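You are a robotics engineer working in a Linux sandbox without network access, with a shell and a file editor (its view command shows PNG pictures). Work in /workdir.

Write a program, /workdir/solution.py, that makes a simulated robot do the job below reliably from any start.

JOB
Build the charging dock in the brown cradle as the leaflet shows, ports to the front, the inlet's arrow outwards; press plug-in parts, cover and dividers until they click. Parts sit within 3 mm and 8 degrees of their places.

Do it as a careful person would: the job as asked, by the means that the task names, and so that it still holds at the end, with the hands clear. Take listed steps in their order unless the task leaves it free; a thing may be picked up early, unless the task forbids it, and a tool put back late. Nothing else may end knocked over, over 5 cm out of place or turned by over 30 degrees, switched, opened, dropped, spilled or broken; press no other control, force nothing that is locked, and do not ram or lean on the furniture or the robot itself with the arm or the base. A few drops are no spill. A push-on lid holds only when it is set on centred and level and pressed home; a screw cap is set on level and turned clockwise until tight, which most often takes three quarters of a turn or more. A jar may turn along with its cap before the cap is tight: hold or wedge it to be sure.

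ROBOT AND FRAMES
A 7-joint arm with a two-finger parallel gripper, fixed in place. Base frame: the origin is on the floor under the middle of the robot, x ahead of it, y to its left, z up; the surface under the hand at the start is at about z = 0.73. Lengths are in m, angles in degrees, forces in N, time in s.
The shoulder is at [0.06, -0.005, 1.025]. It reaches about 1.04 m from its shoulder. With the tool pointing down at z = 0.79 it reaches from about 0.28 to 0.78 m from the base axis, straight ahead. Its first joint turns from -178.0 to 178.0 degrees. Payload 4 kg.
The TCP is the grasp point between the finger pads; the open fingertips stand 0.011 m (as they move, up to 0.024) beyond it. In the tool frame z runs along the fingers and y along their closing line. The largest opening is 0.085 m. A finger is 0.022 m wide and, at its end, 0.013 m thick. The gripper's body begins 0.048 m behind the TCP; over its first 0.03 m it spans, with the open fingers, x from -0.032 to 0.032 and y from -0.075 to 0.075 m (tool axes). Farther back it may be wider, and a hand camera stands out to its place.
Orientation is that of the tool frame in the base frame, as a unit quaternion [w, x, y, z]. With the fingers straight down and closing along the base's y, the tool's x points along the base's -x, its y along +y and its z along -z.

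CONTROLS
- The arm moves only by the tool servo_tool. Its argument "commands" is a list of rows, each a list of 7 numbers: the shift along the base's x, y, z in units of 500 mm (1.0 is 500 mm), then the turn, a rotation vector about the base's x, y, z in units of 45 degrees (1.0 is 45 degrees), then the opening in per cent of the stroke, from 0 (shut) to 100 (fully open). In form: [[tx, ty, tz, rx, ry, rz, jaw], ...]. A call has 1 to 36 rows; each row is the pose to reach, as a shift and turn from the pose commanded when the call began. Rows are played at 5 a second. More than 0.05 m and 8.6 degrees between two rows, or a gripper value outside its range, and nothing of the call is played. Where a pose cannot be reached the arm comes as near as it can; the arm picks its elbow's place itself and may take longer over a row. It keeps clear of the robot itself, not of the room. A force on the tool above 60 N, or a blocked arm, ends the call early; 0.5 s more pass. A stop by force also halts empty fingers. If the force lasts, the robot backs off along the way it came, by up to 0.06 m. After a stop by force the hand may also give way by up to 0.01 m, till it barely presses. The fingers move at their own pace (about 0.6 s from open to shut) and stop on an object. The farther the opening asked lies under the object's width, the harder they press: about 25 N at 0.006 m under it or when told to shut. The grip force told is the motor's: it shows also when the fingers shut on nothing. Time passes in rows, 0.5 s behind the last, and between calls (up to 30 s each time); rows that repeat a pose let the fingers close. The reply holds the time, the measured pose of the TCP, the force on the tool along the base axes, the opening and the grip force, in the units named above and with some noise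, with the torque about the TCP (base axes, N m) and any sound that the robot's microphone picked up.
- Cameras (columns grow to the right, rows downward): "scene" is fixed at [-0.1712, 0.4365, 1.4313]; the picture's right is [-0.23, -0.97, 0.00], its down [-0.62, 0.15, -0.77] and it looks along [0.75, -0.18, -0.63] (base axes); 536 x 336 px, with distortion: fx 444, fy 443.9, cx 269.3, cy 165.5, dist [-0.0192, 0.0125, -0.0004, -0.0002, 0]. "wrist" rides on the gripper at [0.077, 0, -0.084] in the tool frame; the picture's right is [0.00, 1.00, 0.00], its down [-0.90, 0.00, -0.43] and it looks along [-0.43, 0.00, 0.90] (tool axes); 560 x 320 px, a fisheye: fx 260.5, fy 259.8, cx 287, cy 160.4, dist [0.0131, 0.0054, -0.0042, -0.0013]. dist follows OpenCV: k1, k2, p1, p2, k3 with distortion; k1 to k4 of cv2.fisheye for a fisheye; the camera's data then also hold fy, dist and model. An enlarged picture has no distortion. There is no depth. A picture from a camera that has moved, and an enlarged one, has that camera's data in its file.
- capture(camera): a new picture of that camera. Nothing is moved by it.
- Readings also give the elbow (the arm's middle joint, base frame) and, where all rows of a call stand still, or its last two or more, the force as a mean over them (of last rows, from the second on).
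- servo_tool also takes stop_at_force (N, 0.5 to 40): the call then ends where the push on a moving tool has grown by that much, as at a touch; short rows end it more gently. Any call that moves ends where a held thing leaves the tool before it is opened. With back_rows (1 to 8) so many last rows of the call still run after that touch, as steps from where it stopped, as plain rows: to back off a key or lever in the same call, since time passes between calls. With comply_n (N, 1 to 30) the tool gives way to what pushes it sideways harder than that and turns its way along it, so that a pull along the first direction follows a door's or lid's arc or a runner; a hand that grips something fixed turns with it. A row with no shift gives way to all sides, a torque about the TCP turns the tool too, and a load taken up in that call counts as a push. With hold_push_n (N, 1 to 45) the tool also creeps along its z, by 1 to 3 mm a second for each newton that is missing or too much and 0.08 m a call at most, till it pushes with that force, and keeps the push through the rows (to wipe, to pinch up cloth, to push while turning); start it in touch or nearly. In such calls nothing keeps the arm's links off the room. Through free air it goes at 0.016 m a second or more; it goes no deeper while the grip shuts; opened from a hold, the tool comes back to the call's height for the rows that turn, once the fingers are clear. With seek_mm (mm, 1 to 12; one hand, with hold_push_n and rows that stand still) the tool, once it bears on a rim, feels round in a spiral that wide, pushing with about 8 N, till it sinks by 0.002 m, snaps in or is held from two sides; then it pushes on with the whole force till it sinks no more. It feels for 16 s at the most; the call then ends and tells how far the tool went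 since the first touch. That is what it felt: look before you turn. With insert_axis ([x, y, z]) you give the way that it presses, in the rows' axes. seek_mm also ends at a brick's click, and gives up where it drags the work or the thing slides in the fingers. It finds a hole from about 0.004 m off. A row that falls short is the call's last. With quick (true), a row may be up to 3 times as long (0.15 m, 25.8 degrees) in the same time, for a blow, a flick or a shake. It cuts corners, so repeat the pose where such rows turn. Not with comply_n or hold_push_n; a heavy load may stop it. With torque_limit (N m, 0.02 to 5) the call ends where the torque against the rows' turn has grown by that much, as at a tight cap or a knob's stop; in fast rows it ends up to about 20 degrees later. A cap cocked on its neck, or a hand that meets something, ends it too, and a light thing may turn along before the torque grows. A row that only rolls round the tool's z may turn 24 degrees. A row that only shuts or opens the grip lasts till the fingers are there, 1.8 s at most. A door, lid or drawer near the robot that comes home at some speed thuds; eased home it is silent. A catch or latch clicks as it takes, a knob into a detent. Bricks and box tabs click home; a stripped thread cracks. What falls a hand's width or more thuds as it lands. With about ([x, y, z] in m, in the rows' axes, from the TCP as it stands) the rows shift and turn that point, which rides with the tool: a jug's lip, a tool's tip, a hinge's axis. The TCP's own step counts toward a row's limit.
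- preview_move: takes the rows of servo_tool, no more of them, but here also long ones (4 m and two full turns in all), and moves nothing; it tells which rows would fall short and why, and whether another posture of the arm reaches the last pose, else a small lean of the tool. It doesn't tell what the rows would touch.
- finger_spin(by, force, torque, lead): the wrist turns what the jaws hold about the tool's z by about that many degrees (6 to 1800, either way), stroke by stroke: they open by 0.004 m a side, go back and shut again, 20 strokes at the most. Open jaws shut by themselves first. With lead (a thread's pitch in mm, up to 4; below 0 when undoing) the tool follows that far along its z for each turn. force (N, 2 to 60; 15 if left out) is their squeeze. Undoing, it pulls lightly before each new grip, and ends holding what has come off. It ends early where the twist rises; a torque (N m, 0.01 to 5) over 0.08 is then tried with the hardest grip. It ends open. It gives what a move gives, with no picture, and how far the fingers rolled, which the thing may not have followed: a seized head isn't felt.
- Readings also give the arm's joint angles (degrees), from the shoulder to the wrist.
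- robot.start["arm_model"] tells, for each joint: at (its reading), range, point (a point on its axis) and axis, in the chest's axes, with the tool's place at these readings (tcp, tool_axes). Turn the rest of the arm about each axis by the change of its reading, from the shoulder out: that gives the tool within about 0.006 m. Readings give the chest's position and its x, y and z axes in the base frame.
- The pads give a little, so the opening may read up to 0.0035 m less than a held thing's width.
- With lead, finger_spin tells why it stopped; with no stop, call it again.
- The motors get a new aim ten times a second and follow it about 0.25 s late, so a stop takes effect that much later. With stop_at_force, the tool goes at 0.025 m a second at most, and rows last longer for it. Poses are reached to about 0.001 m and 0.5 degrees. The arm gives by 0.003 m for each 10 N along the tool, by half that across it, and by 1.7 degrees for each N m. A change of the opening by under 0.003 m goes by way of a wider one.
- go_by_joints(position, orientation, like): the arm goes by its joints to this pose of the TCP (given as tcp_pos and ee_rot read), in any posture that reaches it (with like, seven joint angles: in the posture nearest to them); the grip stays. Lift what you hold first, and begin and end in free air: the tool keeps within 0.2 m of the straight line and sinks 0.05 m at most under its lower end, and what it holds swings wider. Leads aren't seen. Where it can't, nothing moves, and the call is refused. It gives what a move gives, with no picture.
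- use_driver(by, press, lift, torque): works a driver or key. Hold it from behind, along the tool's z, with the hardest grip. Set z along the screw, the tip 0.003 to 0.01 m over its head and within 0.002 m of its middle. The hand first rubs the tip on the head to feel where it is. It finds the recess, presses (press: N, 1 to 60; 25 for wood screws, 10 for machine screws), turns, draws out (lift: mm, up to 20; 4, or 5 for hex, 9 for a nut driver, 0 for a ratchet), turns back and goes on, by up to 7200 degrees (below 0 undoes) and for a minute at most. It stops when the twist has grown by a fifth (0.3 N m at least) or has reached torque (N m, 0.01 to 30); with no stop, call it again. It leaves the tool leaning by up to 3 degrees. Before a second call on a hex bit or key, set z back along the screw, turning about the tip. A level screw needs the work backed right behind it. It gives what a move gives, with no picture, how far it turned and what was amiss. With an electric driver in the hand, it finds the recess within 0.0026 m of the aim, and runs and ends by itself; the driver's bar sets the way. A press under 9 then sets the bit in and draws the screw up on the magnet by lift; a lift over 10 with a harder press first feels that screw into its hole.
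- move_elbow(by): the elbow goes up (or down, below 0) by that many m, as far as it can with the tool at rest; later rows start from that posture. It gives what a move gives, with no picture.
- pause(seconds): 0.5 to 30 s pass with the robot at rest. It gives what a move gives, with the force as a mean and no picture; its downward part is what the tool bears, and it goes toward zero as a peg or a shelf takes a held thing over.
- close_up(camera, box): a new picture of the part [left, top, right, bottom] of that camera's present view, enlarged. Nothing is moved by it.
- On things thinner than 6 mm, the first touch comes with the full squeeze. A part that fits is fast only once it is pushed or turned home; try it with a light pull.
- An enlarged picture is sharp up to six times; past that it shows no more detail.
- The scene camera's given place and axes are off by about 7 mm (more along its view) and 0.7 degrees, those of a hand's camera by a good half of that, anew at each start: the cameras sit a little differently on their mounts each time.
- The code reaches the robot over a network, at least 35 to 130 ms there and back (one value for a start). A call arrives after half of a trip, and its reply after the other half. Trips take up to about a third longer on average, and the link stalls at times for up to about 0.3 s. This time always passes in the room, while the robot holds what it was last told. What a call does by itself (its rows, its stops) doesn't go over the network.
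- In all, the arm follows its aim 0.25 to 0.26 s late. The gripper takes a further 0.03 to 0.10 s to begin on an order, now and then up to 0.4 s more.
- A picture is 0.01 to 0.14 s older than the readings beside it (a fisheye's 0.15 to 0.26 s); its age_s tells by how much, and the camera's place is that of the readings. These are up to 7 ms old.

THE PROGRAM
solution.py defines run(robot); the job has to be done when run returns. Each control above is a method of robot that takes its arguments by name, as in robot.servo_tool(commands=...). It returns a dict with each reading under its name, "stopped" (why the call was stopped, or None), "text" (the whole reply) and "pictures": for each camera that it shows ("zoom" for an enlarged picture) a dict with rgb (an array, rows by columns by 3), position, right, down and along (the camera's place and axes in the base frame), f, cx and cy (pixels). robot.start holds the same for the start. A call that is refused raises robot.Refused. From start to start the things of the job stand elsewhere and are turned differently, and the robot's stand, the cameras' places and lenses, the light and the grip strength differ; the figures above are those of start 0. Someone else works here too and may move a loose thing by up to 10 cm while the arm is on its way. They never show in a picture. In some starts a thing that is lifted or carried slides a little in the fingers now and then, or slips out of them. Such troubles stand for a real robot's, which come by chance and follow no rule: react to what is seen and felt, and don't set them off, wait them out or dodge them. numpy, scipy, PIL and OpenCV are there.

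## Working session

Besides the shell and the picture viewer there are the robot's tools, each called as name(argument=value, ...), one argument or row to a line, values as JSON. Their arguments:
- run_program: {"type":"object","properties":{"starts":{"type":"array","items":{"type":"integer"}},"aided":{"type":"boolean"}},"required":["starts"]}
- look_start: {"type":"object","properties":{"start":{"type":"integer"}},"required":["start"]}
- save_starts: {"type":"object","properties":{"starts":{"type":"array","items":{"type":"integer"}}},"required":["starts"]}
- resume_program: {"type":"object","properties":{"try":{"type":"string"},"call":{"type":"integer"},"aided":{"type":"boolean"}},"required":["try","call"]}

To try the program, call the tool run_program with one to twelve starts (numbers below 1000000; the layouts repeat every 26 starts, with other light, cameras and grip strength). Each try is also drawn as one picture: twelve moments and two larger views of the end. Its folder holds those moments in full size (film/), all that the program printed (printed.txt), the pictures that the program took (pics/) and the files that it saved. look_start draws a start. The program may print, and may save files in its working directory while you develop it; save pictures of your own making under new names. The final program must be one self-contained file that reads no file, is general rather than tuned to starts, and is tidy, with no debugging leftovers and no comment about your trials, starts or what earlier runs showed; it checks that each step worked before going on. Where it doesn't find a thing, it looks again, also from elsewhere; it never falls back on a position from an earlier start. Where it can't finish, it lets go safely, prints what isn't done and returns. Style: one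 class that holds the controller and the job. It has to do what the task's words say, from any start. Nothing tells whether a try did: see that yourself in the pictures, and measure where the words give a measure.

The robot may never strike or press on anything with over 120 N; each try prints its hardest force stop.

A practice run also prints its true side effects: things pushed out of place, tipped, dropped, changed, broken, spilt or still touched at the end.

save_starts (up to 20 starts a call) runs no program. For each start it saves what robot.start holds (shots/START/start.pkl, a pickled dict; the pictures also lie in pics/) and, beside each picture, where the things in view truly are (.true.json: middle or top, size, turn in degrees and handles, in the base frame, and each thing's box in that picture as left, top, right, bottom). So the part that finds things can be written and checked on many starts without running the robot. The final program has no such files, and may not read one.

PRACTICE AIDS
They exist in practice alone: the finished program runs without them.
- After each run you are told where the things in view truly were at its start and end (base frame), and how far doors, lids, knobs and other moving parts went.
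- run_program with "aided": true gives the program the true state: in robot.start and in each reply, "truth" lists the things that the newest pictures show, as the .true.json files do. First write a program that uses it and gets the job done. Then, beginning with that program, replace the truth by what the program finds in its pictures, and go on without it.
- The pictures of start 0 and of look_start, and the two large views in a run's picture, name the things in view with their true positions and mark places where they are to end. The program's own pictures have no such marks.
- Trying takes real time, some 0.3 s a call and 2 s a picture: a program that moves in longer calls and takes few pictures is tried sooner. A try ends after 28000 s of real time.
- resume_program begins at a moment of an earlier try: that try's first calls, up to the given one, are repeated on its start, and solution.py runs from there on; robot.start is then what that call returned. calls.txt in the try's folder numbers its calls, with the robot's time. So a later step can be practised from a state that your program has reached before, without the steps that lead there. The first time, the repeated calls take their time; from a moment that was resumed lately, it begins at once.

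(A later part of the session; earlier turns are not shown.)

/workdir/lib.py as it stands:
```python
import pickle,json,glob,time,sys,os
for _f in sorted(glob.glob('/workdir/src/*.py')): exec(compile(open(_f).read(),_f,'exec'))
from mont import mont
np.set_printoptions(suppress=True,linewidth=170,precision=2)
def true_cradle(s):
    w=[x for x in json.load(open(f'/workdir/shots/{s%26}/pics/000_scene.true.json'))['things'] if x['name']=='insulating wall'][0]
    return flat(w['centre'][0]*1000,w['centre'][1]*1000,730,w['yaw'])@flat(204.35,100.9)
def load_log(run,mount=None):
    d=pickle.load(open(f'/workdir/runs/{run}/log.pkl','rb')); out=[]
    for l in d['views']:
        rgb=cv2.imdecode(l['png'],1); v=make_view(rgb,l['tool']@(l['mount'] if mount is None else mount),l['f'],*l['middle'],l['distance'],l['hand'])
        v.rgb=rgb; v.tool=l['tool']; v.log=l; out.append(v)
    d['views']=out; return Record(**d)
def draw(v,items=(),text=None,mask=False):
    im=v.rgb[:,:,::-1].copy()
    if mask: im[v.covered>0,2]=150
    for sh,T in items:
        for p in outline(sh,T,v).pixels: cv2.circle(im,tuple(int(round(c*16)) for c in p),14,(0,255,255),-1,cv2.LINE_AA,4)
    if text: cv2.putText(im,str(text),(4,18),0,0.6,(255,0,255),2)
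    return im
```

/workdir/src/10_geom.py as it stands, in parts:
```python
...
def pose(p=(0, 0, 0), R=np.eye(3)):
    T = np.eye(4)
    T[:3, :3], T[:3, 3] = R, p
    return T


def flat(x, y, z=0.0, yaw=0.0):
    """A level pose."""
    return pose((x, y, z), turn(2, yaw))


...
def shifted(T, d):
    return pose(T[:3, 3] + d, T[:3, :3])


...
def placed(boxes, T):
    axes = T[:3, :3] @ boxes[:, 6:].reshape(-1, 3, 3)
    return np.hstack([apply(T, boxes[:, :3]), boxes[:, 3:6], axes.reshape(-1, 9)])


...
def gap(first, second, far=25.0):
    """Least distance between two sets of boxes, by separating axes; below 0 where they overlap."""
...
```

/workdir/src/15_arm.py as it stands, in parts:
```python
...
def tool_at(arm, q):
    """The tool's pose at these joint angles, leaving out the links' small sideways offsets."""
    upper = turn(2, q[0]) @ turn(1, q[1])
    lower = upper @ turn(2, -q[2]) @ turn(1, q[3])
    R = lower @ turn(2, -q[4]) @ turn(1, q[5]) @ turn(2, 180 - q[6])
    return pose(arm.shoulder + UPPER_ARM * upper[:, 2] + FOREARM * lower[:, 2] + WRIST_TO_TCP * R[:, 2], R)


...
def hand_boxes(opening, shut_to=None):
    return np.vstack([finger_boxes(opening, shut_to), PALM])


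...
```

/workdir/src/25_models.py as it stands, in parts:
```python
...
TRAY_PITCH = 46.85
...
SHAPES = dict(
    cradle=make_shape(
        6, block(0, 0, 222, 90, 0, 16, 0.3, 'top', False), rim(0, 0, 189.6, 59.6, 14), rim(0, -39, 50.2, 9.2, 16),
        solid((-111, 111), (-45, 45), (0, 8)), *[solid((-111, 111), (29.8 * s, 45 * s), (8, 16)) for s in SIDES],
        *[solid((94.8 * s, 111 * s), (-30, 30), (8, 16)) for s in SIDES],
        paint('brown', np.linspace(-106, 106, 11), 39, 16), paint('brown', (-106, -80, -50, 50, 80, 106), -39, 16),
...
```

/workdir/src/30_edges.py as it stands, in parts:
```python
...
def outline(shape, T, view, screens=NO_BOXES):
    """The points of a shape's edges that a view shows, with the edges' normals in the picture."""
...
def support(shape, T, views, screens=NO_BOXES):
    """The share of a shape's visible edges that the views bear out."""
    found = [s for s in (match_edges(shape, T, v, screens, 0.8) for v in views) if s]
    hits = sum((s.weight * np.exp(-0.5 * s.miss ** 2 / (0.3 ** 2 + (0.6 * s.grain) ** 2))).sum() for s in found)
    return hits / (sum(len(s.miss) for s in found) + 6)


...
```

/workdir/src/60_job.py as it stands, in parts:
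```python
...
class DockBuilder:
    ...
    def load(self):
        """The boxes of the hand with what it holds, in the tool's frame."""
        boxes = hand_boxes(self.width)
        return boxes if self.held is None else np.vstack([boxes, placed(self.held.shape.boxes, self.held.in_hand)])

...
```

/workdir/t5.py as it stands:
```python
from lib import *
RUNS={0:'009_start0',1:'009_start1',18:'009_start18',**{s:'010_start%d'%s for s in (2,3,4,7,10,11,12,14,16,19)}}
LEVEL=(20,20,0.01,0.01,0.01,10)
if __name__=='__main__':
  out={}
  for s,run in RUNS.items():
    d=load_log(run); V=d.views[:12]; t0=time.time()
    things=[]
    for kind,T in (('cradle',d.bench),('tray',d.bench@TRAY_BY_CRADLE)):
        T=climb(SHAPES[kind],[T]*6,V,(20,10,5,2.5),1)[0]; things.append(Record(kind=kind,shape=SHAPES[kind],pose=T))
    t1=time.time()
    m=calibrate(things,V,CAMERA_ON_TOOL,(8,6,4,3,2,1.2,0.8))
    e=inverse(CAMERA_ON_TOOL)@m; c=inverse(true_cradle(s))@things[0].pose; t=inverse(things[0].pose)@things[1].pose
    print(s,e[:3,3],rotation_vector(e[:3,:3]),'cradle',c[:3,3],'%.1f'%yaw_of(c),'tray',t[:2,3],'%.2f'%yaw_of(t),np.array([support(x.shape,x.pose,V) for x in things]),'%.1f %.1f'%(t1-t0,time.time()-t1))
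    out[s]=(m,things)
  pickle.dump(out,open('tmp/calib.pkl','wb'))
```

View /workdir/tmp/a.png

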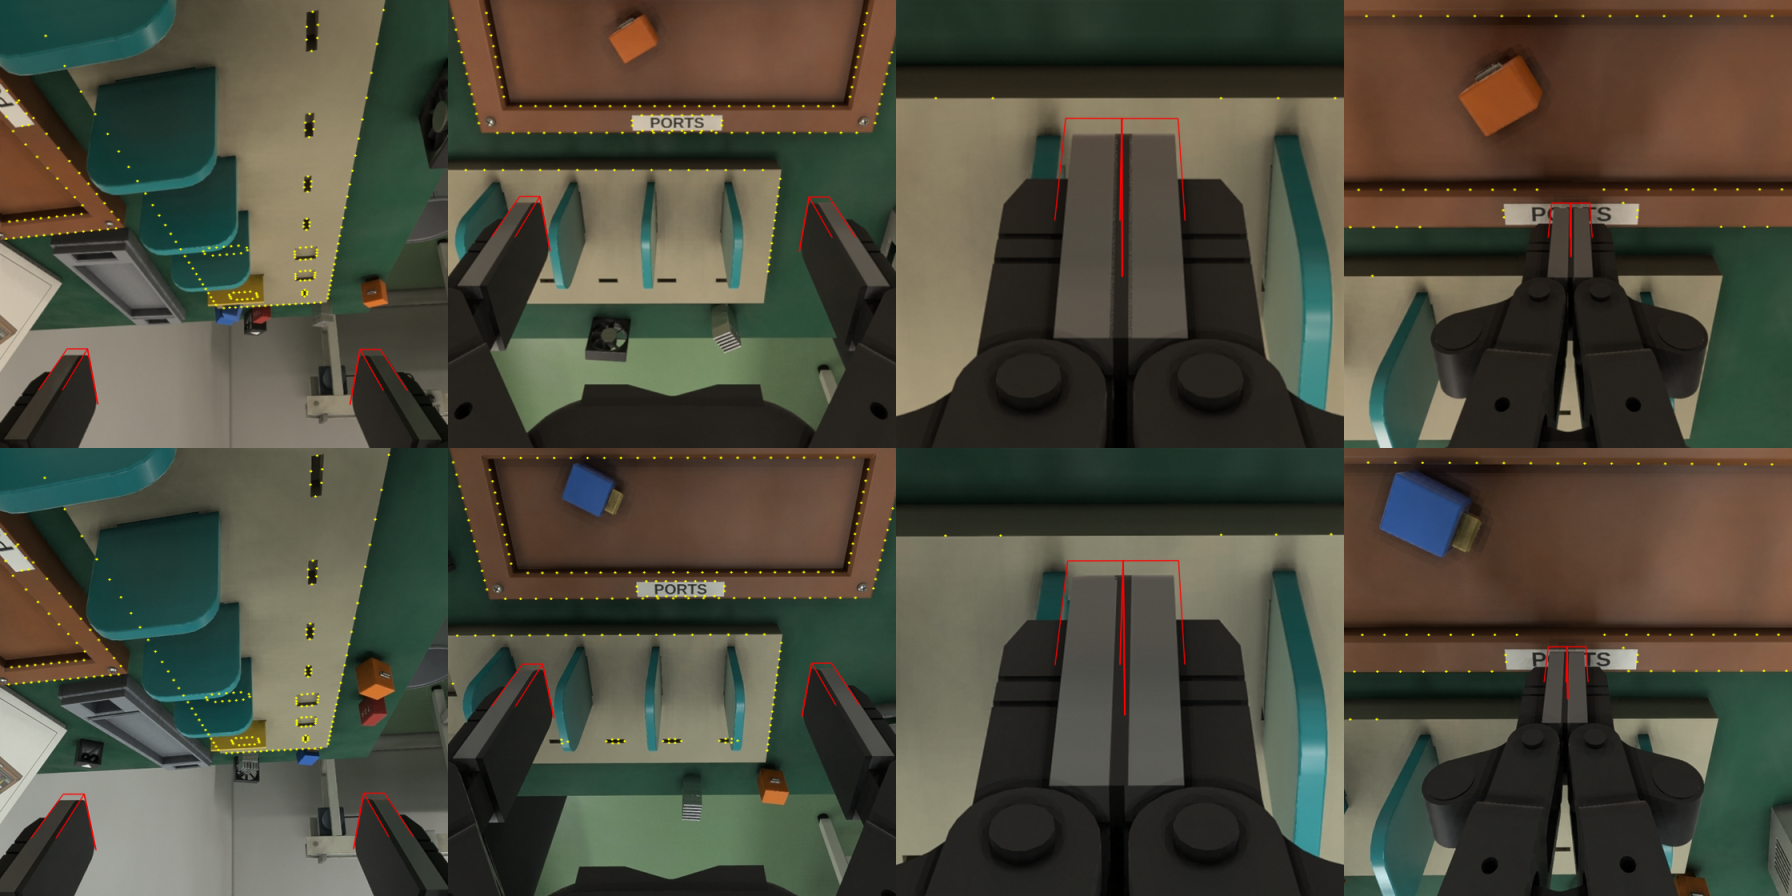

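```bash
cd /workdir; cat > t6.py <<'E'
from t5 import *
C=pickle.load(open('tmp/calib.pkl','rb')); m,things=C[111]; d=load_log('011_start11',m)
sh=SHAPES['divider']; D=[things[1].pose@flat(TRAY_PITCH*i,24,8) for i in range(4)]
arm=Record(shoulder=np.array([60,0,1024.7]))
B=np.vstack([placed(sh.boxes,T) for T in D])
for i,v in enumerate(d.views):
    g=''
    if i:
        a=d.views[i-1]; e=[x.tool[:3,3]-tool_at(arm,x.log['joints'])[:3,3] for x in (a,v)]
        g=min(gap(placed(hand_boxes(85),shifted(tool_at(arm,a.log['joints']*(1-s)+s*v.log['joints']),e[0]*(1-s)+s*e[1])),B,200) for s in np.linspace(0,1,40))
    print(i,v.log['t'],[('%.2f'%support(sh,T,[v]) if len(outline(sh,T,v).index)>20 else '-') for T in D],g,v.log['joints'])
E
python3 t6.py
```

```text
0 4.8 ['0.48', '0.66', '0.68', '0.64']  [55.7 46.6 -0.6 62.2 -1.5 69.3 44.6]
1 8.3 ['-', '-', '-', '-'] 96.89622171293875 [70.9 62.2 -2.9 32.  -4.2 73.1 28.7]
2 12.6 ['0.54', '-', '-', '-'] 116.34111086914896 [81.4 47.2 -2.4 61.  -0.3 70.3 57.1]
3 16.4 ['0.64', '0.75', '0.67', '0.69'] 100.42799511437639 [60.3 31.4 -0.2 91.7 -2.9 56.4 81.1]
4 19.9 ['-', '-', '-', '-'] 100.42799511437639 [30.2 30.6  0.2 93.  -2.6 54.5 51.6]
5 22.8 ['-', '-', '-', '-'] 158.65154895386937 [ 32.3  39.    1.9  80.1 -10.9  48.6  35.3]
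6 27.2 ['-', '-', '-', '-'] 126.83376685351784 [51.8 52.1 -1.8 57.7 24.9 73.1 78.9]
7 31.6 ['-', '-', '-', '-'] 137.21884293097835 [ 50.2  26.2  -3.3 109.7  35.1  42.7  81. ]
8 35.3 ['0.60', '0.66', '0.58', '0.54'] 92.48962565483956 [ 71.9  18.6  -4.4 123.3  37.7  24.4 111.4]
9 38.6 ['0.63', '-', '-', '-'] 115.5049818645088 [ 90.3  31.8  -4.4  99.   27.1  33.3 125.5]
10 42.4 ['-', '-', '-', '-'] 86.59141182540918 [ 78.6  50.6  -3.5  61.   14.1  48.1 152.1]
11 46.3 ['-', '0.69', '0.53', '0.44'] 84.96192327244482 [ 65.1  30.4   1.5 101.7  17.7  28.1 141.9]
12 56.7 ['0.69', '0.59', '0.56', '0.52'] 43.7000311328377 [99.4 57.9  0.2 64.1 42.  79.6 54.7]
13 65.5 ['0.58', '0.17', '0.73', '-'] 13.064279653930797 [ 46.   34.9  -2.2 122.4  77.6 -33.4 148. ]
14 69.6 ['0.44', '0.24', '0.64', '-'] 52.97535696890101 [ 40.6  43.6  -1.1  98.5 119.4 -51.8 128.9]
15 79.8 ['0.42', '0.20', '0.38', '0.34'] 46.29048809291794 [ 58.5  52.5  -1.2  59.8   0.9  67.9 -14.5]
16 82.4 ['-', '-', '-', '-'] 50.360296229298015 [ 58.5  52.5  -1.2  59.8   0.9  67.9 -14.5]
17 86.1 ['-', '-', '-', '-'] 19.404253163429477 [ 58.8  57.   -1.   63.9   1.3  59.  -14.9]
```

```bash
cd /workdir && ls && cat build.sh && cat src/10_geom.py src/15_arm.py src/20_shapes.py
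```

```text
__pycache__
ba.py
build.sh
dev
dims.py
e1.py
explib.py
lay.py
lib.py
mont.py
ortho.py
pics
runs
shots
solution.py
src
start0
t1.py
t2.py
t3.py
t4.py
t5.py
t6.py
tmp
#!/bin/bash
cd /workdir; cat src/*.py $(for d in "$@"; do echo dev/$d.py; done) > solution.py; python3 -m py_compile solution.py && wc -l solution.py
import itertools
from types import SimpleNamespace as Record

import cv2
import numpy as np
from scipy import ndimage
from scipy.spatial.transform import Rotation


# ---------------------------------------------------------------- geometry

def turn(axis, degrees):
    """Rotation matrix about axis 0, 1 or 2."""
    c, s = np.cos(np.radians(degrees)), np.sin(np.radians(degrees))
    i, j = (axis + 1) % 3, (axis + 2) % 3
    R = np.eye(3)
    R[i, i], R[i, j], R[j, i], R[j, j] = c, -s, s, c
    return R


def pose(p=(0, 0, 0), R=np.eye(3)):
    T = np.eye(4)
    T[:3, :3], T[:3, 3] = R, p
    return T


def flat(x, y, z=0.0, yaw=0.0):
    """A level pose."""
    return pose((x, y, z), turn(2, yaw))


def inverse(T):
    return pose(-T[:3, :3].T @ T[:3, 3], T[:3, :3].T)


def apply(T, points):
    return np.asarray(points, float) @ T[:3, :3].T + T[:3, 3]


def shifted(T, d):
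    return pose(T[:3, 3] + d, T[:3, :3])


def rotation(vector):
    """Rotation matrix of a rotation vector in degrees."""
    return Rotation.from_rotvec(vector, degrees=True).as_matrix()


def rotation_vector(R):
    return Rotation.from_matrix(R).as_rotvec(degrees=True)


def angle_between(A, B):
    return np.degrees(np.arccos(np.clip((np.sum(A[:3, :3] * B[:3, :3]) - 1) / 2, -1, 1)))


def yaw_of(T):
    return np.degrees(np.arctan2(T[1, 0], T[0, 0]))


def tilt_of(T):
    return np.degrees(np.arccos(np.clip(T[2, 2], -1, 1)))


def wrapped(degrees):
    return (degrees + 180) % 360 - 180


def unit(v):
    return v / np.maximum(np.linalg.norm(v, axis=-1, keepdims=True), 1e-9)


# A set of boxes is an array of rows: middle (3), half sizes (3), axes (3 x 3, row by row).

SIGNS = np.array(list(itertools.product((-1.0, 1.0), repeat=3)))
NO_BOXES = np.zeros((0, 15))


def box(middle, size, R=np.eye(3)):
    return np.concatenate([middle, np.divide(size, 2), np.ravel(R)])[None]


def placed(boxes, T):
    axes = T[:3, :3] @ boxes[:, 6:].reshape(-1, 3, 3)
    return np.hstack([apply(T, boxes[:, :3]), boxes[:, 3:6], axes.reshape(-1, 9)])


def grown(boxes, by):
    return np.hstack([boxes[:, :3], boxes[:, 3:6] + by, boxes[:, 6:]])


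def corners(boxes):
    axes = boxes[:, 6:].reshape(-1, 3, 3)
    return boxes[:, None, :3] + (SIGNS * boxes[:, None, 3:6]) @ axes.transpose(0, 2, 1)


def gap(first, second, far=25.0):
    """Least distance between two sets of boxes, by separating axes; below 0 where they overlap."""
    if not len(first) or not len(second):
        return far
    spans = [(np.abs(b[:, 6:].reshape(-1, 3, 3)) @ b[:, 3:6, None])[..., 0] for b in (first, second)]
    apart = np.abs(first[:, None, :3] - second[:, :3]) - spans[0][:, None] - spans[1]
    i, j = np.nonzero(apart.max(2) < far)
    if not len(i):
        return far
    a, b = first[i], second[j]
    A, B = (c[:, 6:].reshape(-1, 3, 3).transpose(0, 2, 1) for c in (a, b))
    across = np.cross(A[:, :, None], B[:, None]).reshape(-1, 9, 3)
    across = np.where(np.linalg.norm(across, axis=2, keepdims=True) > 0.05, unit(across), A[:, :1])
    axes = np.concatenate([A, B, across], 1)
    room = np.abs(axes @ (a[:, :3] - b[:, :3])[..., None])
    for c, C in ((a, A), (b, B)):
        room -= np.abs(axes @ C.transpose(0, 2, 1)) @ c[:, 3:6, None]
    return min(far, room.max(1).min())


def hidden(points, eye, boxes):
    """Which points have one of the boxes between them and the eye."""
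    if not len(boxes) or not len(points):
        return np.zeros(len(points), bool)
    axes = boxes[:, 6:].reshape(-1, 3, 3)
    start = (eye - boxes[:, None, :3]) @ axes
    way = (points - eye) @ axes
    way[np.abs(way) < 1e-9] = 1e-9
    a, b = (-boxes[:, None, 3:6] - start) / way, (boxes[:, None, 3:6] - start) / way
    enter, leave = np.minimum(a, b).max(2), np.maximum(a, b).min(2)
    return ((enter < leave) & (enter < 1) & (leave > 0)).any(0)


# ---------------------------------------------------------------- arm and hand

UPPER_ARM, FOREARM, WRIST_TO_TCP = 420.8, 314.3, 309.5
SWIVELS = np.array([0.0, 12, -12, 25, -25, 40, -40])
CAMERA_AXES = np.array([[0, 1, 0], [-0.9019, 0, -0.4319], [-0.4319, 0, 0.9019]]).T
CAMERA_ON_TOOL = pose((77, 0, -84), Rotation.from_matrix(CAMERA_AXES).as_matrix())
STROKE = 85.0


def turns(axis, degrees):
    """Rotation matrices about axis 0, 1 or 2, for an array of angles."""
    c, s = np.cos(np.radians(degrees)), np.sin(np.radians(degrees))
    i, j = (axis + 1) % 3, (axis + 2) % 3
    R = np.zeros(np.shape(degrees) + (3, 3))
    R[..., axis, axis], R[..., i, i], R[..., i, j], R[..., j, i], R[..., j, j] = 1, c, -s, s, c
    return R


def pointing(heading, pitch):
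    """The tool's axes, with the camera behind it and the fingers pitched from straight down towards the heading."""
    return turn(2, heading) @ turn(1, -pitch) @ np.diag([-1.0, 1, -1])


def tool_at(arm, q):
    """The tool's pose at these joint angles, leaving out the links' small sideways offsets."""
    upper = turn(2, q[0]) @ turn(1, q[1])
    lower = upper @ turn(2, -q[2]) @ turn(1, q[3])
    R = lower @ turn(2, -q[4]) @ turn(1, q[5]) @ turn(2, 180 - q[6])
    return pose(arm.shoulder + UPPER_ARM * upper[:, 2] + FOREARM * lower[:, 2] + WRIST_TO_TCP * R[:, 2], R)


def postures(arm, tools):
    """Joint angles for tool poses, one set for each elbow swivel and wrist flip, and the strain of each set."""
    tools = np.reshape(tools, (-1, 4, 4))
    wrist = tools[:, :3, 3] - WRIST_TO_TCP * tools[:, :3, 2] - arm.shoulder
    reach = np.linalg.norm(wrist, axis=1)

    def angle(cosine):
        return np.degrees(np.arccos(np.clip(cosine, -1, 1)))

    def euler(R):
        return (np.degrees(np.arctan2(R[..., 1, 2], R[..., 0, 2])), angle(R[..., 2, 2]),
                -np.degrees(np.arctan2(R[..., 2, 1], -R[..., 2, 0])))

    elbow = angle((reach ** 2 - UPPER_ARM ** 2 - FOREARM ** 2) / (2 * UPPER_ARM * FOREARM))[:, None]
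    inner = angle((UPPER_ARM ** 2 + reach ** 2 - FOREARM ** 2) / (2 * UPPER_ARM * reach))[:, None]
    line = turns(2, np.degrees(np.arctan2(wrist[:, 1], wrist[:, 0]))) @ turns(1, angle(wrist[:, 2] / reach))
    upper = line[:, None] @ turns(2, SWIVELS) @ turns(1, -inner)
    hand = (upper @ turns(1, elbow)).swapaxes(-1, -2) @ tools[:, None, :3, :3] @ turn(2, 180)
    q = np.stack([*euler(upper), elbow + 0 * SWIVELS, *euler(hand)], -1) * (1, 1, 1, 1, -1, 1, 1)
    q = np.concatenate([q, wrapped(q * (1, 1, 1, 1, 1, -1, 1) + (0, 0, 0, 0, 180, 0, 180))], 1)
    room = np.minimum(q - arm.limits[:, 0], arm.limits[:, 1] - q)
    room[..., 3] = np.minimum(q[..., 3] - 10, arm.limits[3, 1] - q[..., 3])
    room = np.concatenate([room, np.abs(q[..., 5:6]) - 6, np.abs(q[..., 1:2])], -1)
    strain = np.maximum(20 - room, 0).sum(-1) / 15 + np.tile(np.abs(SWIVELS), 2) / 40 + np.abs(q[..., 4]) / 150
    fit = (room.min(-1) > 5) & (np.hypot(wrist[:, 0], wrist[:, 1]) > 230)[:, None]
    return q, np.where(fit, strain, np.inf)


def strain_of(arm, tools):
    """How hard it is to hold each pose; infinite where it is out of reach."""
    return postures(arm, tools)[1].min(1)


def tip_of(opening):
    """How far the fingertips stand beyond the TCP."""
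    return 24.2 - 57.15 + np.sqrt(57.15 ** 2 - (opening / 2 - 6.2) ** 2)


def span(x, y, z):
    """A box from its ranges."""
    return box(np.mean([x, y, z], 1), np.abs(np.diff([x, y, z])[:, 0]))


PALM = np.vstack([span((-20, 20), (-76, 76), (-100, -33)), span((-32, 32), (-75, 75), (-78, -48)),
                  span((-45, 45), (-46, 46), (-360, -98)), span((38, 99), (-18, 18), (-130, -84)),
                  span((-55, -30), (-25, 25), (-123, -82)), span((38, 80), (-48, 48), (-170, -135))])


def finger_boxes(opening, shut_to=None):
    """The room that the fingers take while they go from one opening to a smaller one."""
    shut_to = opening if shut_to is None else shut_to
    a, b, tip, back = shut_to / 2, opening / 2, max(tip_of(shut_to), tip_of(opening)), tip_of(opening)
    return np.vstack([span((-wide, wide), (side * a, side * (b + thick)), depth) for side in (-1, 1)
                      for wide, thick, depth in ((11, 8, (tip - 6, tip)), (11, 13.5, (back - 38, tip - 5)),
                                                 (20, 33, (back - 60, tip - 37)))])


def hand_boxes(opening, shut_to=None):
    return np.vstack([finger_boxes(opening, shut_to), PALM])


def camera_of(picture):
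    axes = np.array([picture['right'], picture['down'], picture['along']]).T
    return pose(1000 * np.array(picture['position']), Rotation.from_matrix(axes).as_matrix())


def outlook(point, heading, slant, distance, up):
    """The tool's pose for looking at a point, so that it lies some degrees above the picture's middle."""
    R = pointing(heading, slant + up - np.degrees(np.arccos(CAMERA_ON_TOOL[2, 2])))
    return pose(point - distance * pointing(heading, slant)[:, 2] - R @ CAMERA_ON_TOOL[:3, 3], R)


# ---------------------------------------------------------------- shapes
# A shape is made of pieces, each with boxes, edges and spots.
# An edge is (start, end, normal of one face, normal of the other face, radius of its rounding).
# A spot is (point, normal, colour, weight); with a weight below 0 it must not have that colour.

def piece(boxes=NO_BOXES, edges=(), spots=()):
    return Record(boxes=boxes, edges=list(edges), spots=list(spots))


def block(x, y, length, width, z0, z1, radius=0.0, edges='all', solid=True):
    """An upright box, with 'all' its edges, those 'above' its foot, its 'top' ones or 'none'."""
    middle, size, E = np.array([x, y, (z0 + z1) / 2]), np.array([length, width, z1 - z0], float), np.eye(3)
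    half, lines = size / 2 - radius, []
    for k, a, b in itertools.product(range(3), (-1, 1), (-1, 1)):
        first, second = a * E[(k + 1) % 3], b * E[(k + 2) % 3]
        if (first + second)[2] >= {'all': -1, 'above': 0, 'top': 1, 'none': 2}[edges]:
            at = middle + half * (first + second)
            lines.append((at - half * E[k], at + half * E[k], first, second, radius))
    return piece(box(middle, size) if solid else NO_BOXES, lines)


def solid(x, y, z):
    return piece(span(x, y, z))


def figure(points, normal=(0, 0, 1)):
    """A closed line on a face."""
    points, normal = np.array(points, float), np.array(normal, float)
    return piece(edges=[(a, b, normal, normal, 0.0) for a, b in zip(points, np.roll(points, -1, 0))])


def rim(x, y, length, width, z):
    """The edge of a pocket or label on a level face."""
    return figure([(x + a * length / 2, y + b * width / 2, z) for a, b in ((-1, -1), (1, -1), (1, 1), (-1, 1))])


def paint(colour, xs, ys, zs, normal=(0, 0, 1), weight=1.0):
    """A grid of spots."""
    return piece(spots=[(p, normal, colour, weight) for p in itertools.product(*map(np.atleast_1d, (xs, ys, zs)))])


def coat(colour, length, width, z0, z1, inset=1.5, count=3):
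    """Spots on all faces of an upright box."""
    ends, spots = np.array([(-length / 2, length / 2), (-width / 2, width / 2), (z0, z1)]), []
    for k, side in itertools.product(range(3), (0, 1)):
        grid = [[ends[i, side]] if i == k else np.linspace(*(ends[i] + (inset, -inset)), count) for i in range(3)]
        spots += paint(colour, *grid, normal=np.eye(3)[k] * (2 * side - 1)).spots
    return piece(spots=spots)


def make_shape(spacing, *pieces):
    """Boxes, spots, and points about every spacing mm along the edges."""
    rows = []
    for a, b, first, second, radius in itertools.chain(*(p.edges for p in pieces)):
        length = np.linalg.norm(b - a)
        count = max(1, int(round(min(length / spacing, 4 * np.sqrt(length / spacing)))))
        rows += [np.concatenate([a + (b - a) * (i + 1) / (count + 1), (b - a) / length, first, second, [radius]])
                 for i in range(count)]
    rows, boxes = np.array(rows), np.vstack([p.boxes for p in pieces])
    spots, normals, colours, weights = map(np.array, zip(*itertools.chain(*(p.spots for p in pieces))))
    hull = corners(boxes).reshape(-1, 3)
    low, high = hull.min(0), hull.max(0)
    return Record(points=rows[:, :3], along=rows[:, 3:6], faces=rows[:, 6:12].reshape(-1, 2, 3), radius=rows[:, 12],
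                  spots=spots.astype(float), normals=normals.astype(float), colours=colours, weights=weights,
                  boxes=boxes, hull=hull, middle=(low + high) / 2, size=high - low)
```

```bash
cd /workdir && ls src dev && cat src/00* ; cat src/25_models.py src/30_edges.py
```

```text
dev:
collect.py
log.py

src:
10_geom.py
15_arm.py
20_shapes.py
25_models.py
30_edges.py
35_find.py
60_job.py


# ---------------------------------------------------------------- the things on the bench
# Each has its origin in the middle of its foot, x to the right and y to the back as it sits in the dock.

SIDES = (-1, 1)
FRONT, BACK = (0, -1, 0), (0, 1, 0)
PORT_COLOURS = ('blue', 'orange', 'blue', 'blue', 'orange')
PORT_XS = (-50, -25, 0, 25, 50)
SLOT_XS = (-66, -22, 22, 66)
TRAY_PITCH = 46.85
TRAY_SLOTS = [(-143.5, 17.1, 4.2)] + [(41 * i, 13.2, 3.6) for i in (-0.5, 0.5, 1.5, 2.5, 3.5)]


def port_shape(colour):
    return make_shape(2.5, block(0, 0, 18, 14, 6, 26, 0.8), block(0, 0, 12, 2.4, 0, 6, 0.2),
                      solid((-6, 6), (-9, -7), (14, 19)), coat(colour, 18, 14, 6, 26, count=2),
                      paint(colour, (-3, 3), 7, 16.5, BACK, 2), paint(colour, (-3, 3), -9, 16.5, FRONT, -2),
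                      *[paint('gold', (-3, 3), 1.2 * s, 2.5, (0, s, 0), 0.5) for s in SIDES])


SHAPES = dict(
    cradle=make_shape(
        6, block(0, 0, 222, 90, 0, 16, 0.3, 'top', False), rim(0, 0, 189.6, 59.6, 14), rim(0, -39, 50.2, 9.2, 16),
        solid((-111, 111), (-45, 45), (0, 8)), *[solid((-111, 111), (29.8 * s, 45 * s), (8, 16)) for s in SIDES],
        *[solid((94.8 * s, 111 * s), (-30, 30), (8, 16)) for s in SIDES],
        paint('brown', np.linspace(-106, 106, 11), 39, 16), paint('brown', (-106, -80, -50, 50, 80, 106), -39, 16),
        paint('brown', (-106, 106), (-20, 0, 20), 16), paint('brown', (-70, -25, 25, 70), 0, 8),
        paint('brown', (-22, 0, 22), -39, 16, weight=-1)),
    tray=make_shape(
        6, block(0, 0, 345, 110, 0, 14, 0, 'top'), rim(-3 * TRAY_PITCH, 24, 19.6, 25.6, 14),
        rim(-TRAY_PITCH, 24, 12, 31.5, 14), *[rim(x, -33, 19.6, 15.7, 14) for x in (-102.5, -61.5)],
        *[rim(x, -33, length, width, 14) for x, length, width in TRAY_SLOTS],
        paint('beige', np.linspace(-167, 167, 9), (-50, -12, 50), 14),
        paint('beige', np.linspace(-160, 160, 5), (-63, 63), 14, weight=-0.5),
        paint('beige', (-181, 181), (-40, 0, 40), 14, weight=-1)),
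    case=make_shape(
        4, block(0, 0, 188, 58, 0, 11, 0.8, 'top', False), block(0, 0, 183.2, 53.4, 11, 17.5, 0, 'top', False),
        rim(5, 0, 131, 47.2, 16.3), rim(-65.5, 0, 3.6, 47.2, 16.3), rim(-79.5, 0, 19.5, 25, 16.3),
        rim(83.2, 0, 11.6, 30.9, 16.3), solid((-94, 94), (-29, 29), (0, 3)),
        *[solid((-94, 94), (23.6 * s, 29 * s), (0, 11)) for s in SIDES],
        *[solid((-91.6, 91.6), (23.6 * s, 26.7 * s), (11, 17.5)) for s in SIDES],
        *[solid(x, (-24, 24), (0, 17.5)) for x in ((-91.6, -89.3), (-69.7, -67.3), (-63.7, -60.5), (70.5, 77.4), (89, 91.6))],
        *[solid(x, (y * s, 24 * s), (0, 17.5)) for s in SIDES for x, y in (((-90, -69), 12.5), ((77, 90), 15.5))],
        paint('grey', np.linspace(-50, 60, 6), (-12, 12), 3), paint('grey', (-88, -76, 74, 88), (-22, 22), 17.5),
        paint('grey', np.linspace(-60, 60, 5), (-26, 26), 17.5)),
    board=make_shape(
        3, block(0, 0, 130, 46, 0, 1.6, 0, 'top'), *[block(x, -15.5, 19, 9, 1.6, 9, 0.4, 'above') for x in PORT_XS],
        *[rim(x, -15.5, 12.8, 3.3, 7.9) for x in PORT_XS], block(-50.8, 12.6, 23, 10, 1.6, 9.3, 0.4, 'above'),
        block(0, 11, 16, 20.5, 1.6, 17.6, 1.5, 'above'), block(0, 11, 23.7, 14, 1.6, 16.3, 0.3, 'above'),
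        *[block(26 * s, 12.5, 10, 4, 1.6, 13.6, 0.5, 'above') for s in SIDES], solid((40, 63), (7, 19), (1.6, 15)),
        *[paint(c, (x - 7, x + 7), (-19, -12), 9) for x, c in zip(PORT_XS, PORT_COLOURS)],
        paint('red', (-59, -43), (9, 16), 9.3), paint('yellow', (-4, 4), (5, 11, 17), 17.6)),
    cover=make_shape(
        4, block(0, 0, 188, 58, 0, 36, 0, 'above'), *[rim(x, 0, 5.75, 30.75, 35.2) for x in SLOT_XS],
        paint('white', (-89, -78, -44, 0, 44, 78, 89), (-24, 0, 24), 36), paint('white', SLOT_XS, (-8, 8), 36, weight=-1)),
    blue=port_shape('blue'),
    orange=port_shape('orange'),
    fuse=make_shape(2.5, block(0, 0, 22, 11, 6, 25, 0.8), block(0, 0, 16, 3, 0, 6, 0.2), coat('red', 22, 11, 6, 25, count=2),
                    *[paint('gold', (-4, 4), 1.5 * s, 2.5, (0, s, 0), 0.5) for s in SIDES]),
    sink=make_shape(
        2.5, block(0, 0, 18, 14, 0, 18, 0.3, solid=False), solid((-9, 9), (-7, 7), (0, 26)),
        *[block(3.36 * i - 8.4, 0, 1.2, 14, 18, 26, 0, 'top', False) for i in range(6)],
        paint('fins', (-6, -2, 2, 6), (-4, 0, 4), 26)),
    inlet=make_shape(
        2.5, block(0, 0, 18.6, 24, 0, 25.6, 0.5), figure([(-6.4, 0, 25.6), (4.1, 5.5, 25.6), (4.1, -5.5, 25.6)]),
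        coat('dark', 18.6, 24, 0, 25.6, count=2), paint('dark', -5, (-4.5, 4.5), 25.6),
        paint('white', 2.6, (-3, 0, 3), 25.6, weight=2), paint('white', (-3, -0.5), 0, 25.6, weight=2)),
    fan=make_shape(2.5, block(0, 0, 10, 30, 0, 30, 0.5), coat('dark', 10, 30, 0, 30, count=2),
                   paint('dark', (-2, 2), (-6, 0, 6), 30)),
    wall=make_shape(3, block(0, 0, 3, 46, 0, 33.5, 0.3), coat('yellow', 3, 46, 8, 33.5)),
    divider=make_shape(
        3, solid((-2.5, 2.5), (-23, 23), (6, 53.5)), solid((-2.5, 2.5), (-15, 15), (0, 6)),
        piece(edges=[e for e in block(0, 0, 5, 46, 6, 43, 0.5).edges if e[0][2] < 40]),
        piece(edges=[e for e in block(0, 0, 5, 26, 6, 53.5, 0.5, 'top').edges if e[0][0] == e[1][0]]),
        coat('teal', 5, 40, 10, 50)))

# The workplace, seen from the cradle: the leaflet on its easel, the wall behind it and the chargers under test.
LEAFLET = pose((0, 60, 0), turn(0, 60))
TABLE = span((-700, 900), (-236, 330), (-40, 0))
FURNITURE = np.vstack([placed(span((-212, 212), (0, 305), (-250, 2)), LEAFLET), span((-700, 900), (320, 400), (0, 900)),
                       span((350, 900), (80, 320), (0, 110)), span((360, 900), (-40, 80), (0, 30))])
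TABLE_HEIGHT = 730.0
WORK_AREA = ((-385, 375), (-245, 215))
STATIONS = ((0, -10, 0), (-270, 70, 0), (-260, -130, 0), (-20, -150, 0), (240, -140, 0), (230, 20, 0))
TRAY_BY_CRADLE = flat(-110, -125)
BENCH = make_shape(
    20, block(0, 0, 222, 90, 0, 16, 0, 'top'), block(-110, -125, 345, 110, 0, 14, 0, 'top'),
    paint('brown', np.linspace(-100, 100, 7), (-30, 0, 34), 14, weight=2),
    paint('beige', np.linspace(-270, 50, 8), (-168, -140), 14),
    paint('green', np.linspace(-270, 100, 8), -208, 0), paint('green', (135, 200), (-40, 20), 0),
    *[paint('white', np.linspace(-190, 190, 6), 60 + s / 2, 0.866 * s, (0, -0.866, 0.5)) for s in (30, 150, 260)])


# ---------------------------------------------------------------- fitting shapes to pictures

def make_view(rgb, camera, f, cx, cy, distance, hand=NO_BOXES):
    """A pinhole picture of things at about this distance; hand holds boxes in the camera's frame that block it."""
    image = rgb.astype(np.float32)
    view = Record(camera=np.eye(4), f=f, middle=np.array([cx, cy]), size=np.array(rgb.shape[1::-1]), layers={},
                  distance=distance, covered=np.zeros(rgb.shape[:2], np.uint8),
                  blurred=[cv2.GaussianBlur(image, (0, 0), s) for s in (0.8, 1.5, 3.0)])
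    for points in corners(hand):
        cv2.fillConvexPoly(view.covered, cv2.convexHull(project(view, points)[0].astype(np.int32)), 255)
    view.camera = camera
    return view


def project(view, points):
    """Pixels and depths of points."""
    local = (points - view.camera[:3, 3]) @ view.camera[:3, :3]
    return local[..., :2] / np.maximum(local[..., 2:], 1.0) * view.f + view.middle, local[..., 2]


def inside(view, pixels, border=3):
    return ((pixels > border) & (pixels < view.size - 1 - border)).all(-1)


def sample(image, pixels):
    """Values of an image at pixels of any shape."""
    at = pixels.reshape(-1, 2).astype(np.float32)
    count = len(at)
    at = np.resize(at, (count // 1024 + 1, 1024, 2))
    values = cv2.remap(image, at, None, cv2.INTER_LINEAR, borderMode=cv2.BORDER_REPLICATE)
    return values.reshape((-1,) + image.shape[2:])[:count].reshape(pixels.shape[:-1] + image.shape[2:])


def open_to(view, points):
    """Pixels of points, and which of them the picture holds clear of the hand."""
    pixels, depth = project(view, points)
    return pixels, inside(view, pixels) & (depth > 20) & (sample(view.covered, pixels) == 0)


def outline(shape, T, view, screens=NO_BOXES):
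    """The points of a shape's edges that a view shows, with the edges' normals in the picture."""
    R, eye = T[:3, :3], view.camera[:3, 3]
    points, along = apply(T, shape.points), shape.along @ R.T
    first, second = shape.faces[:, 0] @ R.T, shape.faces[:, 1] @ R.T
    rays = unit(points - eye)
    facing = np.stack([-(first * rays).sum(1), -(second * rays).sum(1)])
    crease = facing.min(0) > 0
    side = unit(np.cross(along, rays))
    side *= np.sign((side * (first + second)).sum(1, keepdims=True))
    points = points + shape.radius[:, None] * np.where(crease[:, None], unit(first + second), side)
    pixels, depth = project(view, points)
    keep = (facing.max(0) > 0.02) & ~(crease & (facing.min(0) < 0.1)) & open_to(view, points)[1]
    index = np.nonzero(keep & (np.abs((along * rays).sum(1)) < 0.97))[0]
    screens = np.vstack([grown(placed(shape.boxes, T), -0.45), screens])
    on_face = (first * second).sum(1, keepdims=True)
    index = index[~hidden((points + 1.5 * on_face * first)[index], eye, screens)]
    tangent = unit(project(view, points[index] + 0.1 * along[index])[0] - pixels[index])
    return Record(index=index, points=points[index], pixels=pixels[index], depth=depth[index], tangent=tangent,
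                  normal=tangent[:, ::-1] * (-1, 1), crease=crease[index])


def match_edges(shape, T, view, screens, reach):
    """For each outline point, the way (mm) to the picture's edge within reach and how that edge moves with it."""
    seen = outline(shape, T, view, screens)
    if not len(seen.index):
        return None
    scale = view.f / seen.depth
    step = np.maximum(reach * scale / 7, 0.45)
    image = view.blurred[int(np.searchsorted((1.3, 2.6), np.median(step)))]
    offsets = np.arange(-9, 10) * step[:, None]
    line = seen.pixels[:, None] + offsets[..., None] * seen.normal[:, None]
    spread = (np.maximum(step, 1.5)[:, None] * seen.tangent)[:, None]
    profile = sample(image, np.stack([line - spread, line, line + spread])).mean(0)
    slope = np.linalg.norm(profile[:, 2:] - profile[:, :-2], axis=2)
    strength = slope / (np.linalg.norm(profile[:, 1:-1], axis=2) + 60) / np.minimum(step, 1.0)[:, None]
    peak = (slope[:, 1:-1] >= slope[:, :-2]) & (slope[:, 1:-1] > slope[:, 2:])
    merit = peak * np.sqrt(np.minimum(strength[:, 1:-1], 0.25)) * np.exp(-0.5 * (np.arange(-7, 8) / 5.5) ** 2)
    rows, best = np.arange(len(merit)), merit.argmax(1) + 1
    before, at, after = (slope[rows, best + k] for k in (-1, 0, 1))
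    fine = np.clip(0.5 * (before - after) / np.minimum(before - 2 * at + after, -1e-6), -0.5, 0.5)
    seen.miss = (best - 8 + fine) * step / scale
    seen.weight = np.clip((strength[rows, best] - 0.015) / 0.05, 0, 1) * (merit.max(1) > 0)
    seen.grain = 1 / scale
    slant = (seen.normal * (seen.pixels - view.middle)).sum(1) / view.f
    seen.pull = np.column_stack([seen.normal, -slant]) @ view.camera[:3, :3].T
    return seen


def twist_rows(seen, about):
    """How the misses change with a shift (mm) and a turn (degrees) about a point."""
    return np.hstack([seen.pull, np.radians(np.cross(seen.points - about, seen.pull))])


def robust_solve(found, stiffness, off, reach):
    """The change that best makes up for the misses, where springs of this stiffness are stretched by off already."""
    change = np.zeros(len(off))
    for slack in (3, 1.5, 1):
        H, g = stiffness.copy(), -stiffness @ off
        for seen, J in found:
            width = np.maximum(0.45 * reach * slack, 0.9 * seen.grain)
            w = seen.weight / (1 + ((seen.miss - J @ change) / width) ** 2) ** 2 / (0.2 ** 2 + seen.grain ** 2)
            H += J.T @ (J * w[:, None])
            g += J.T @ (w * seen.miss)
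        change = np.linalg.solve(H, g)
    return change


def fit(shape, T, views, screens=NO_BOXES, reaches=(3, 2, 1.2, 0.7), prior=None):
    """Moves a shape till its edges lie on those of the views.

    prior is (pose, axes, six standard deviations along and about these axes).
    """
    anchor, axes, spread = prior or (T, np.eye(3), (3, 3, 3, 8, 8, 8))
    frame = np.kron(np.eye(2), axes)
    stiffness = frame @ np.diag(1 / np.square(np.array(spread, float))) @ frame.T
    for reach in reaches:
        about = apply(T, shape.middle)
        found = [(s, twist_rows(s, about)) for s in (match_edges(shape, T, v, screens, reach) for v in views) if s]
        off = np.concatenate([about - apply(anchor, shape.middle), rotation_vector(T[:3, :3] @ anchor[:3, :3].T)])
        twist = robust_solve(found, stiffness, off, reach)
        T = pose(about + twist[:3], rotation(twist[3:])) @ pose(-about) @ T
    return T


def support(shape, T, views, screens=NO_BOXES):
    """The share of a shape's visible edges that the views bear out."""
    found = [s for s in (match_edges(shape, T, v, screens, 0.8) for v in views) if s]
    hits = sum((s.weight * np.exp(-0.5 * s.miss ** 2 / (0.3 ** 2 + (0.6 * s.grain) ** 2))).sum() for s in found)
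    return hits / (sum(len(s.miss) for s in found) + 6)


def calibrate(things, views, mount, reaches):
    """Fits the camera's mount, the table's height and the poses of level things to views from several sides."""
    size = 7 + 3 * len(things)
    stiffness = np.diag(1 / np.square([5, 5, 5, 0.6, 0.6, 0.6, 3] + [20] * (size - 7)))
    total = np.zeros(size)
    for reach in reaches:
        found = []
        for (i, thing), view in itertools.product(enumerate(things), views):
            screens = np.vstack([placed(t.shape.boxes, t.pose) for t in things if t is not thing])
            seen = match_edges(thing.shape, thing.pose, view, screens, reach)
            if seen:
                J = np.zeros((len(seen.miss), size))
                J[:, :6] = -twist_rows(seen, view.camera[:3, 3]) @ np.kron(np.eye(2), view.camera[:3, :3])
                J[:, [7 + 3 * i, 8 + 3 * i, 6, 9 + 3 * i]] = twist_rows(seen, thing.pose[:3, 3])[:, [0, 1, 2, 5]]
                found.append((seen, J))
        change = robust_solve(found, stiffness, total, reach)
        total += change
        mount = mount @ pose(change[:3], rotation(change[3:6]))
        for view in views:
            view.camera = view.tool @ mount
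        for thing, (x, y, yaw) in zip(things, change[7:].reshape(-1, 3)):
            thing.pose = pose(thing.pose[:3, 3] + (x, y, change[6]), turn(2, yaw) @ thing.pose[:3, :3])
    return mountcat: 'src/00*': No such file or directory
```

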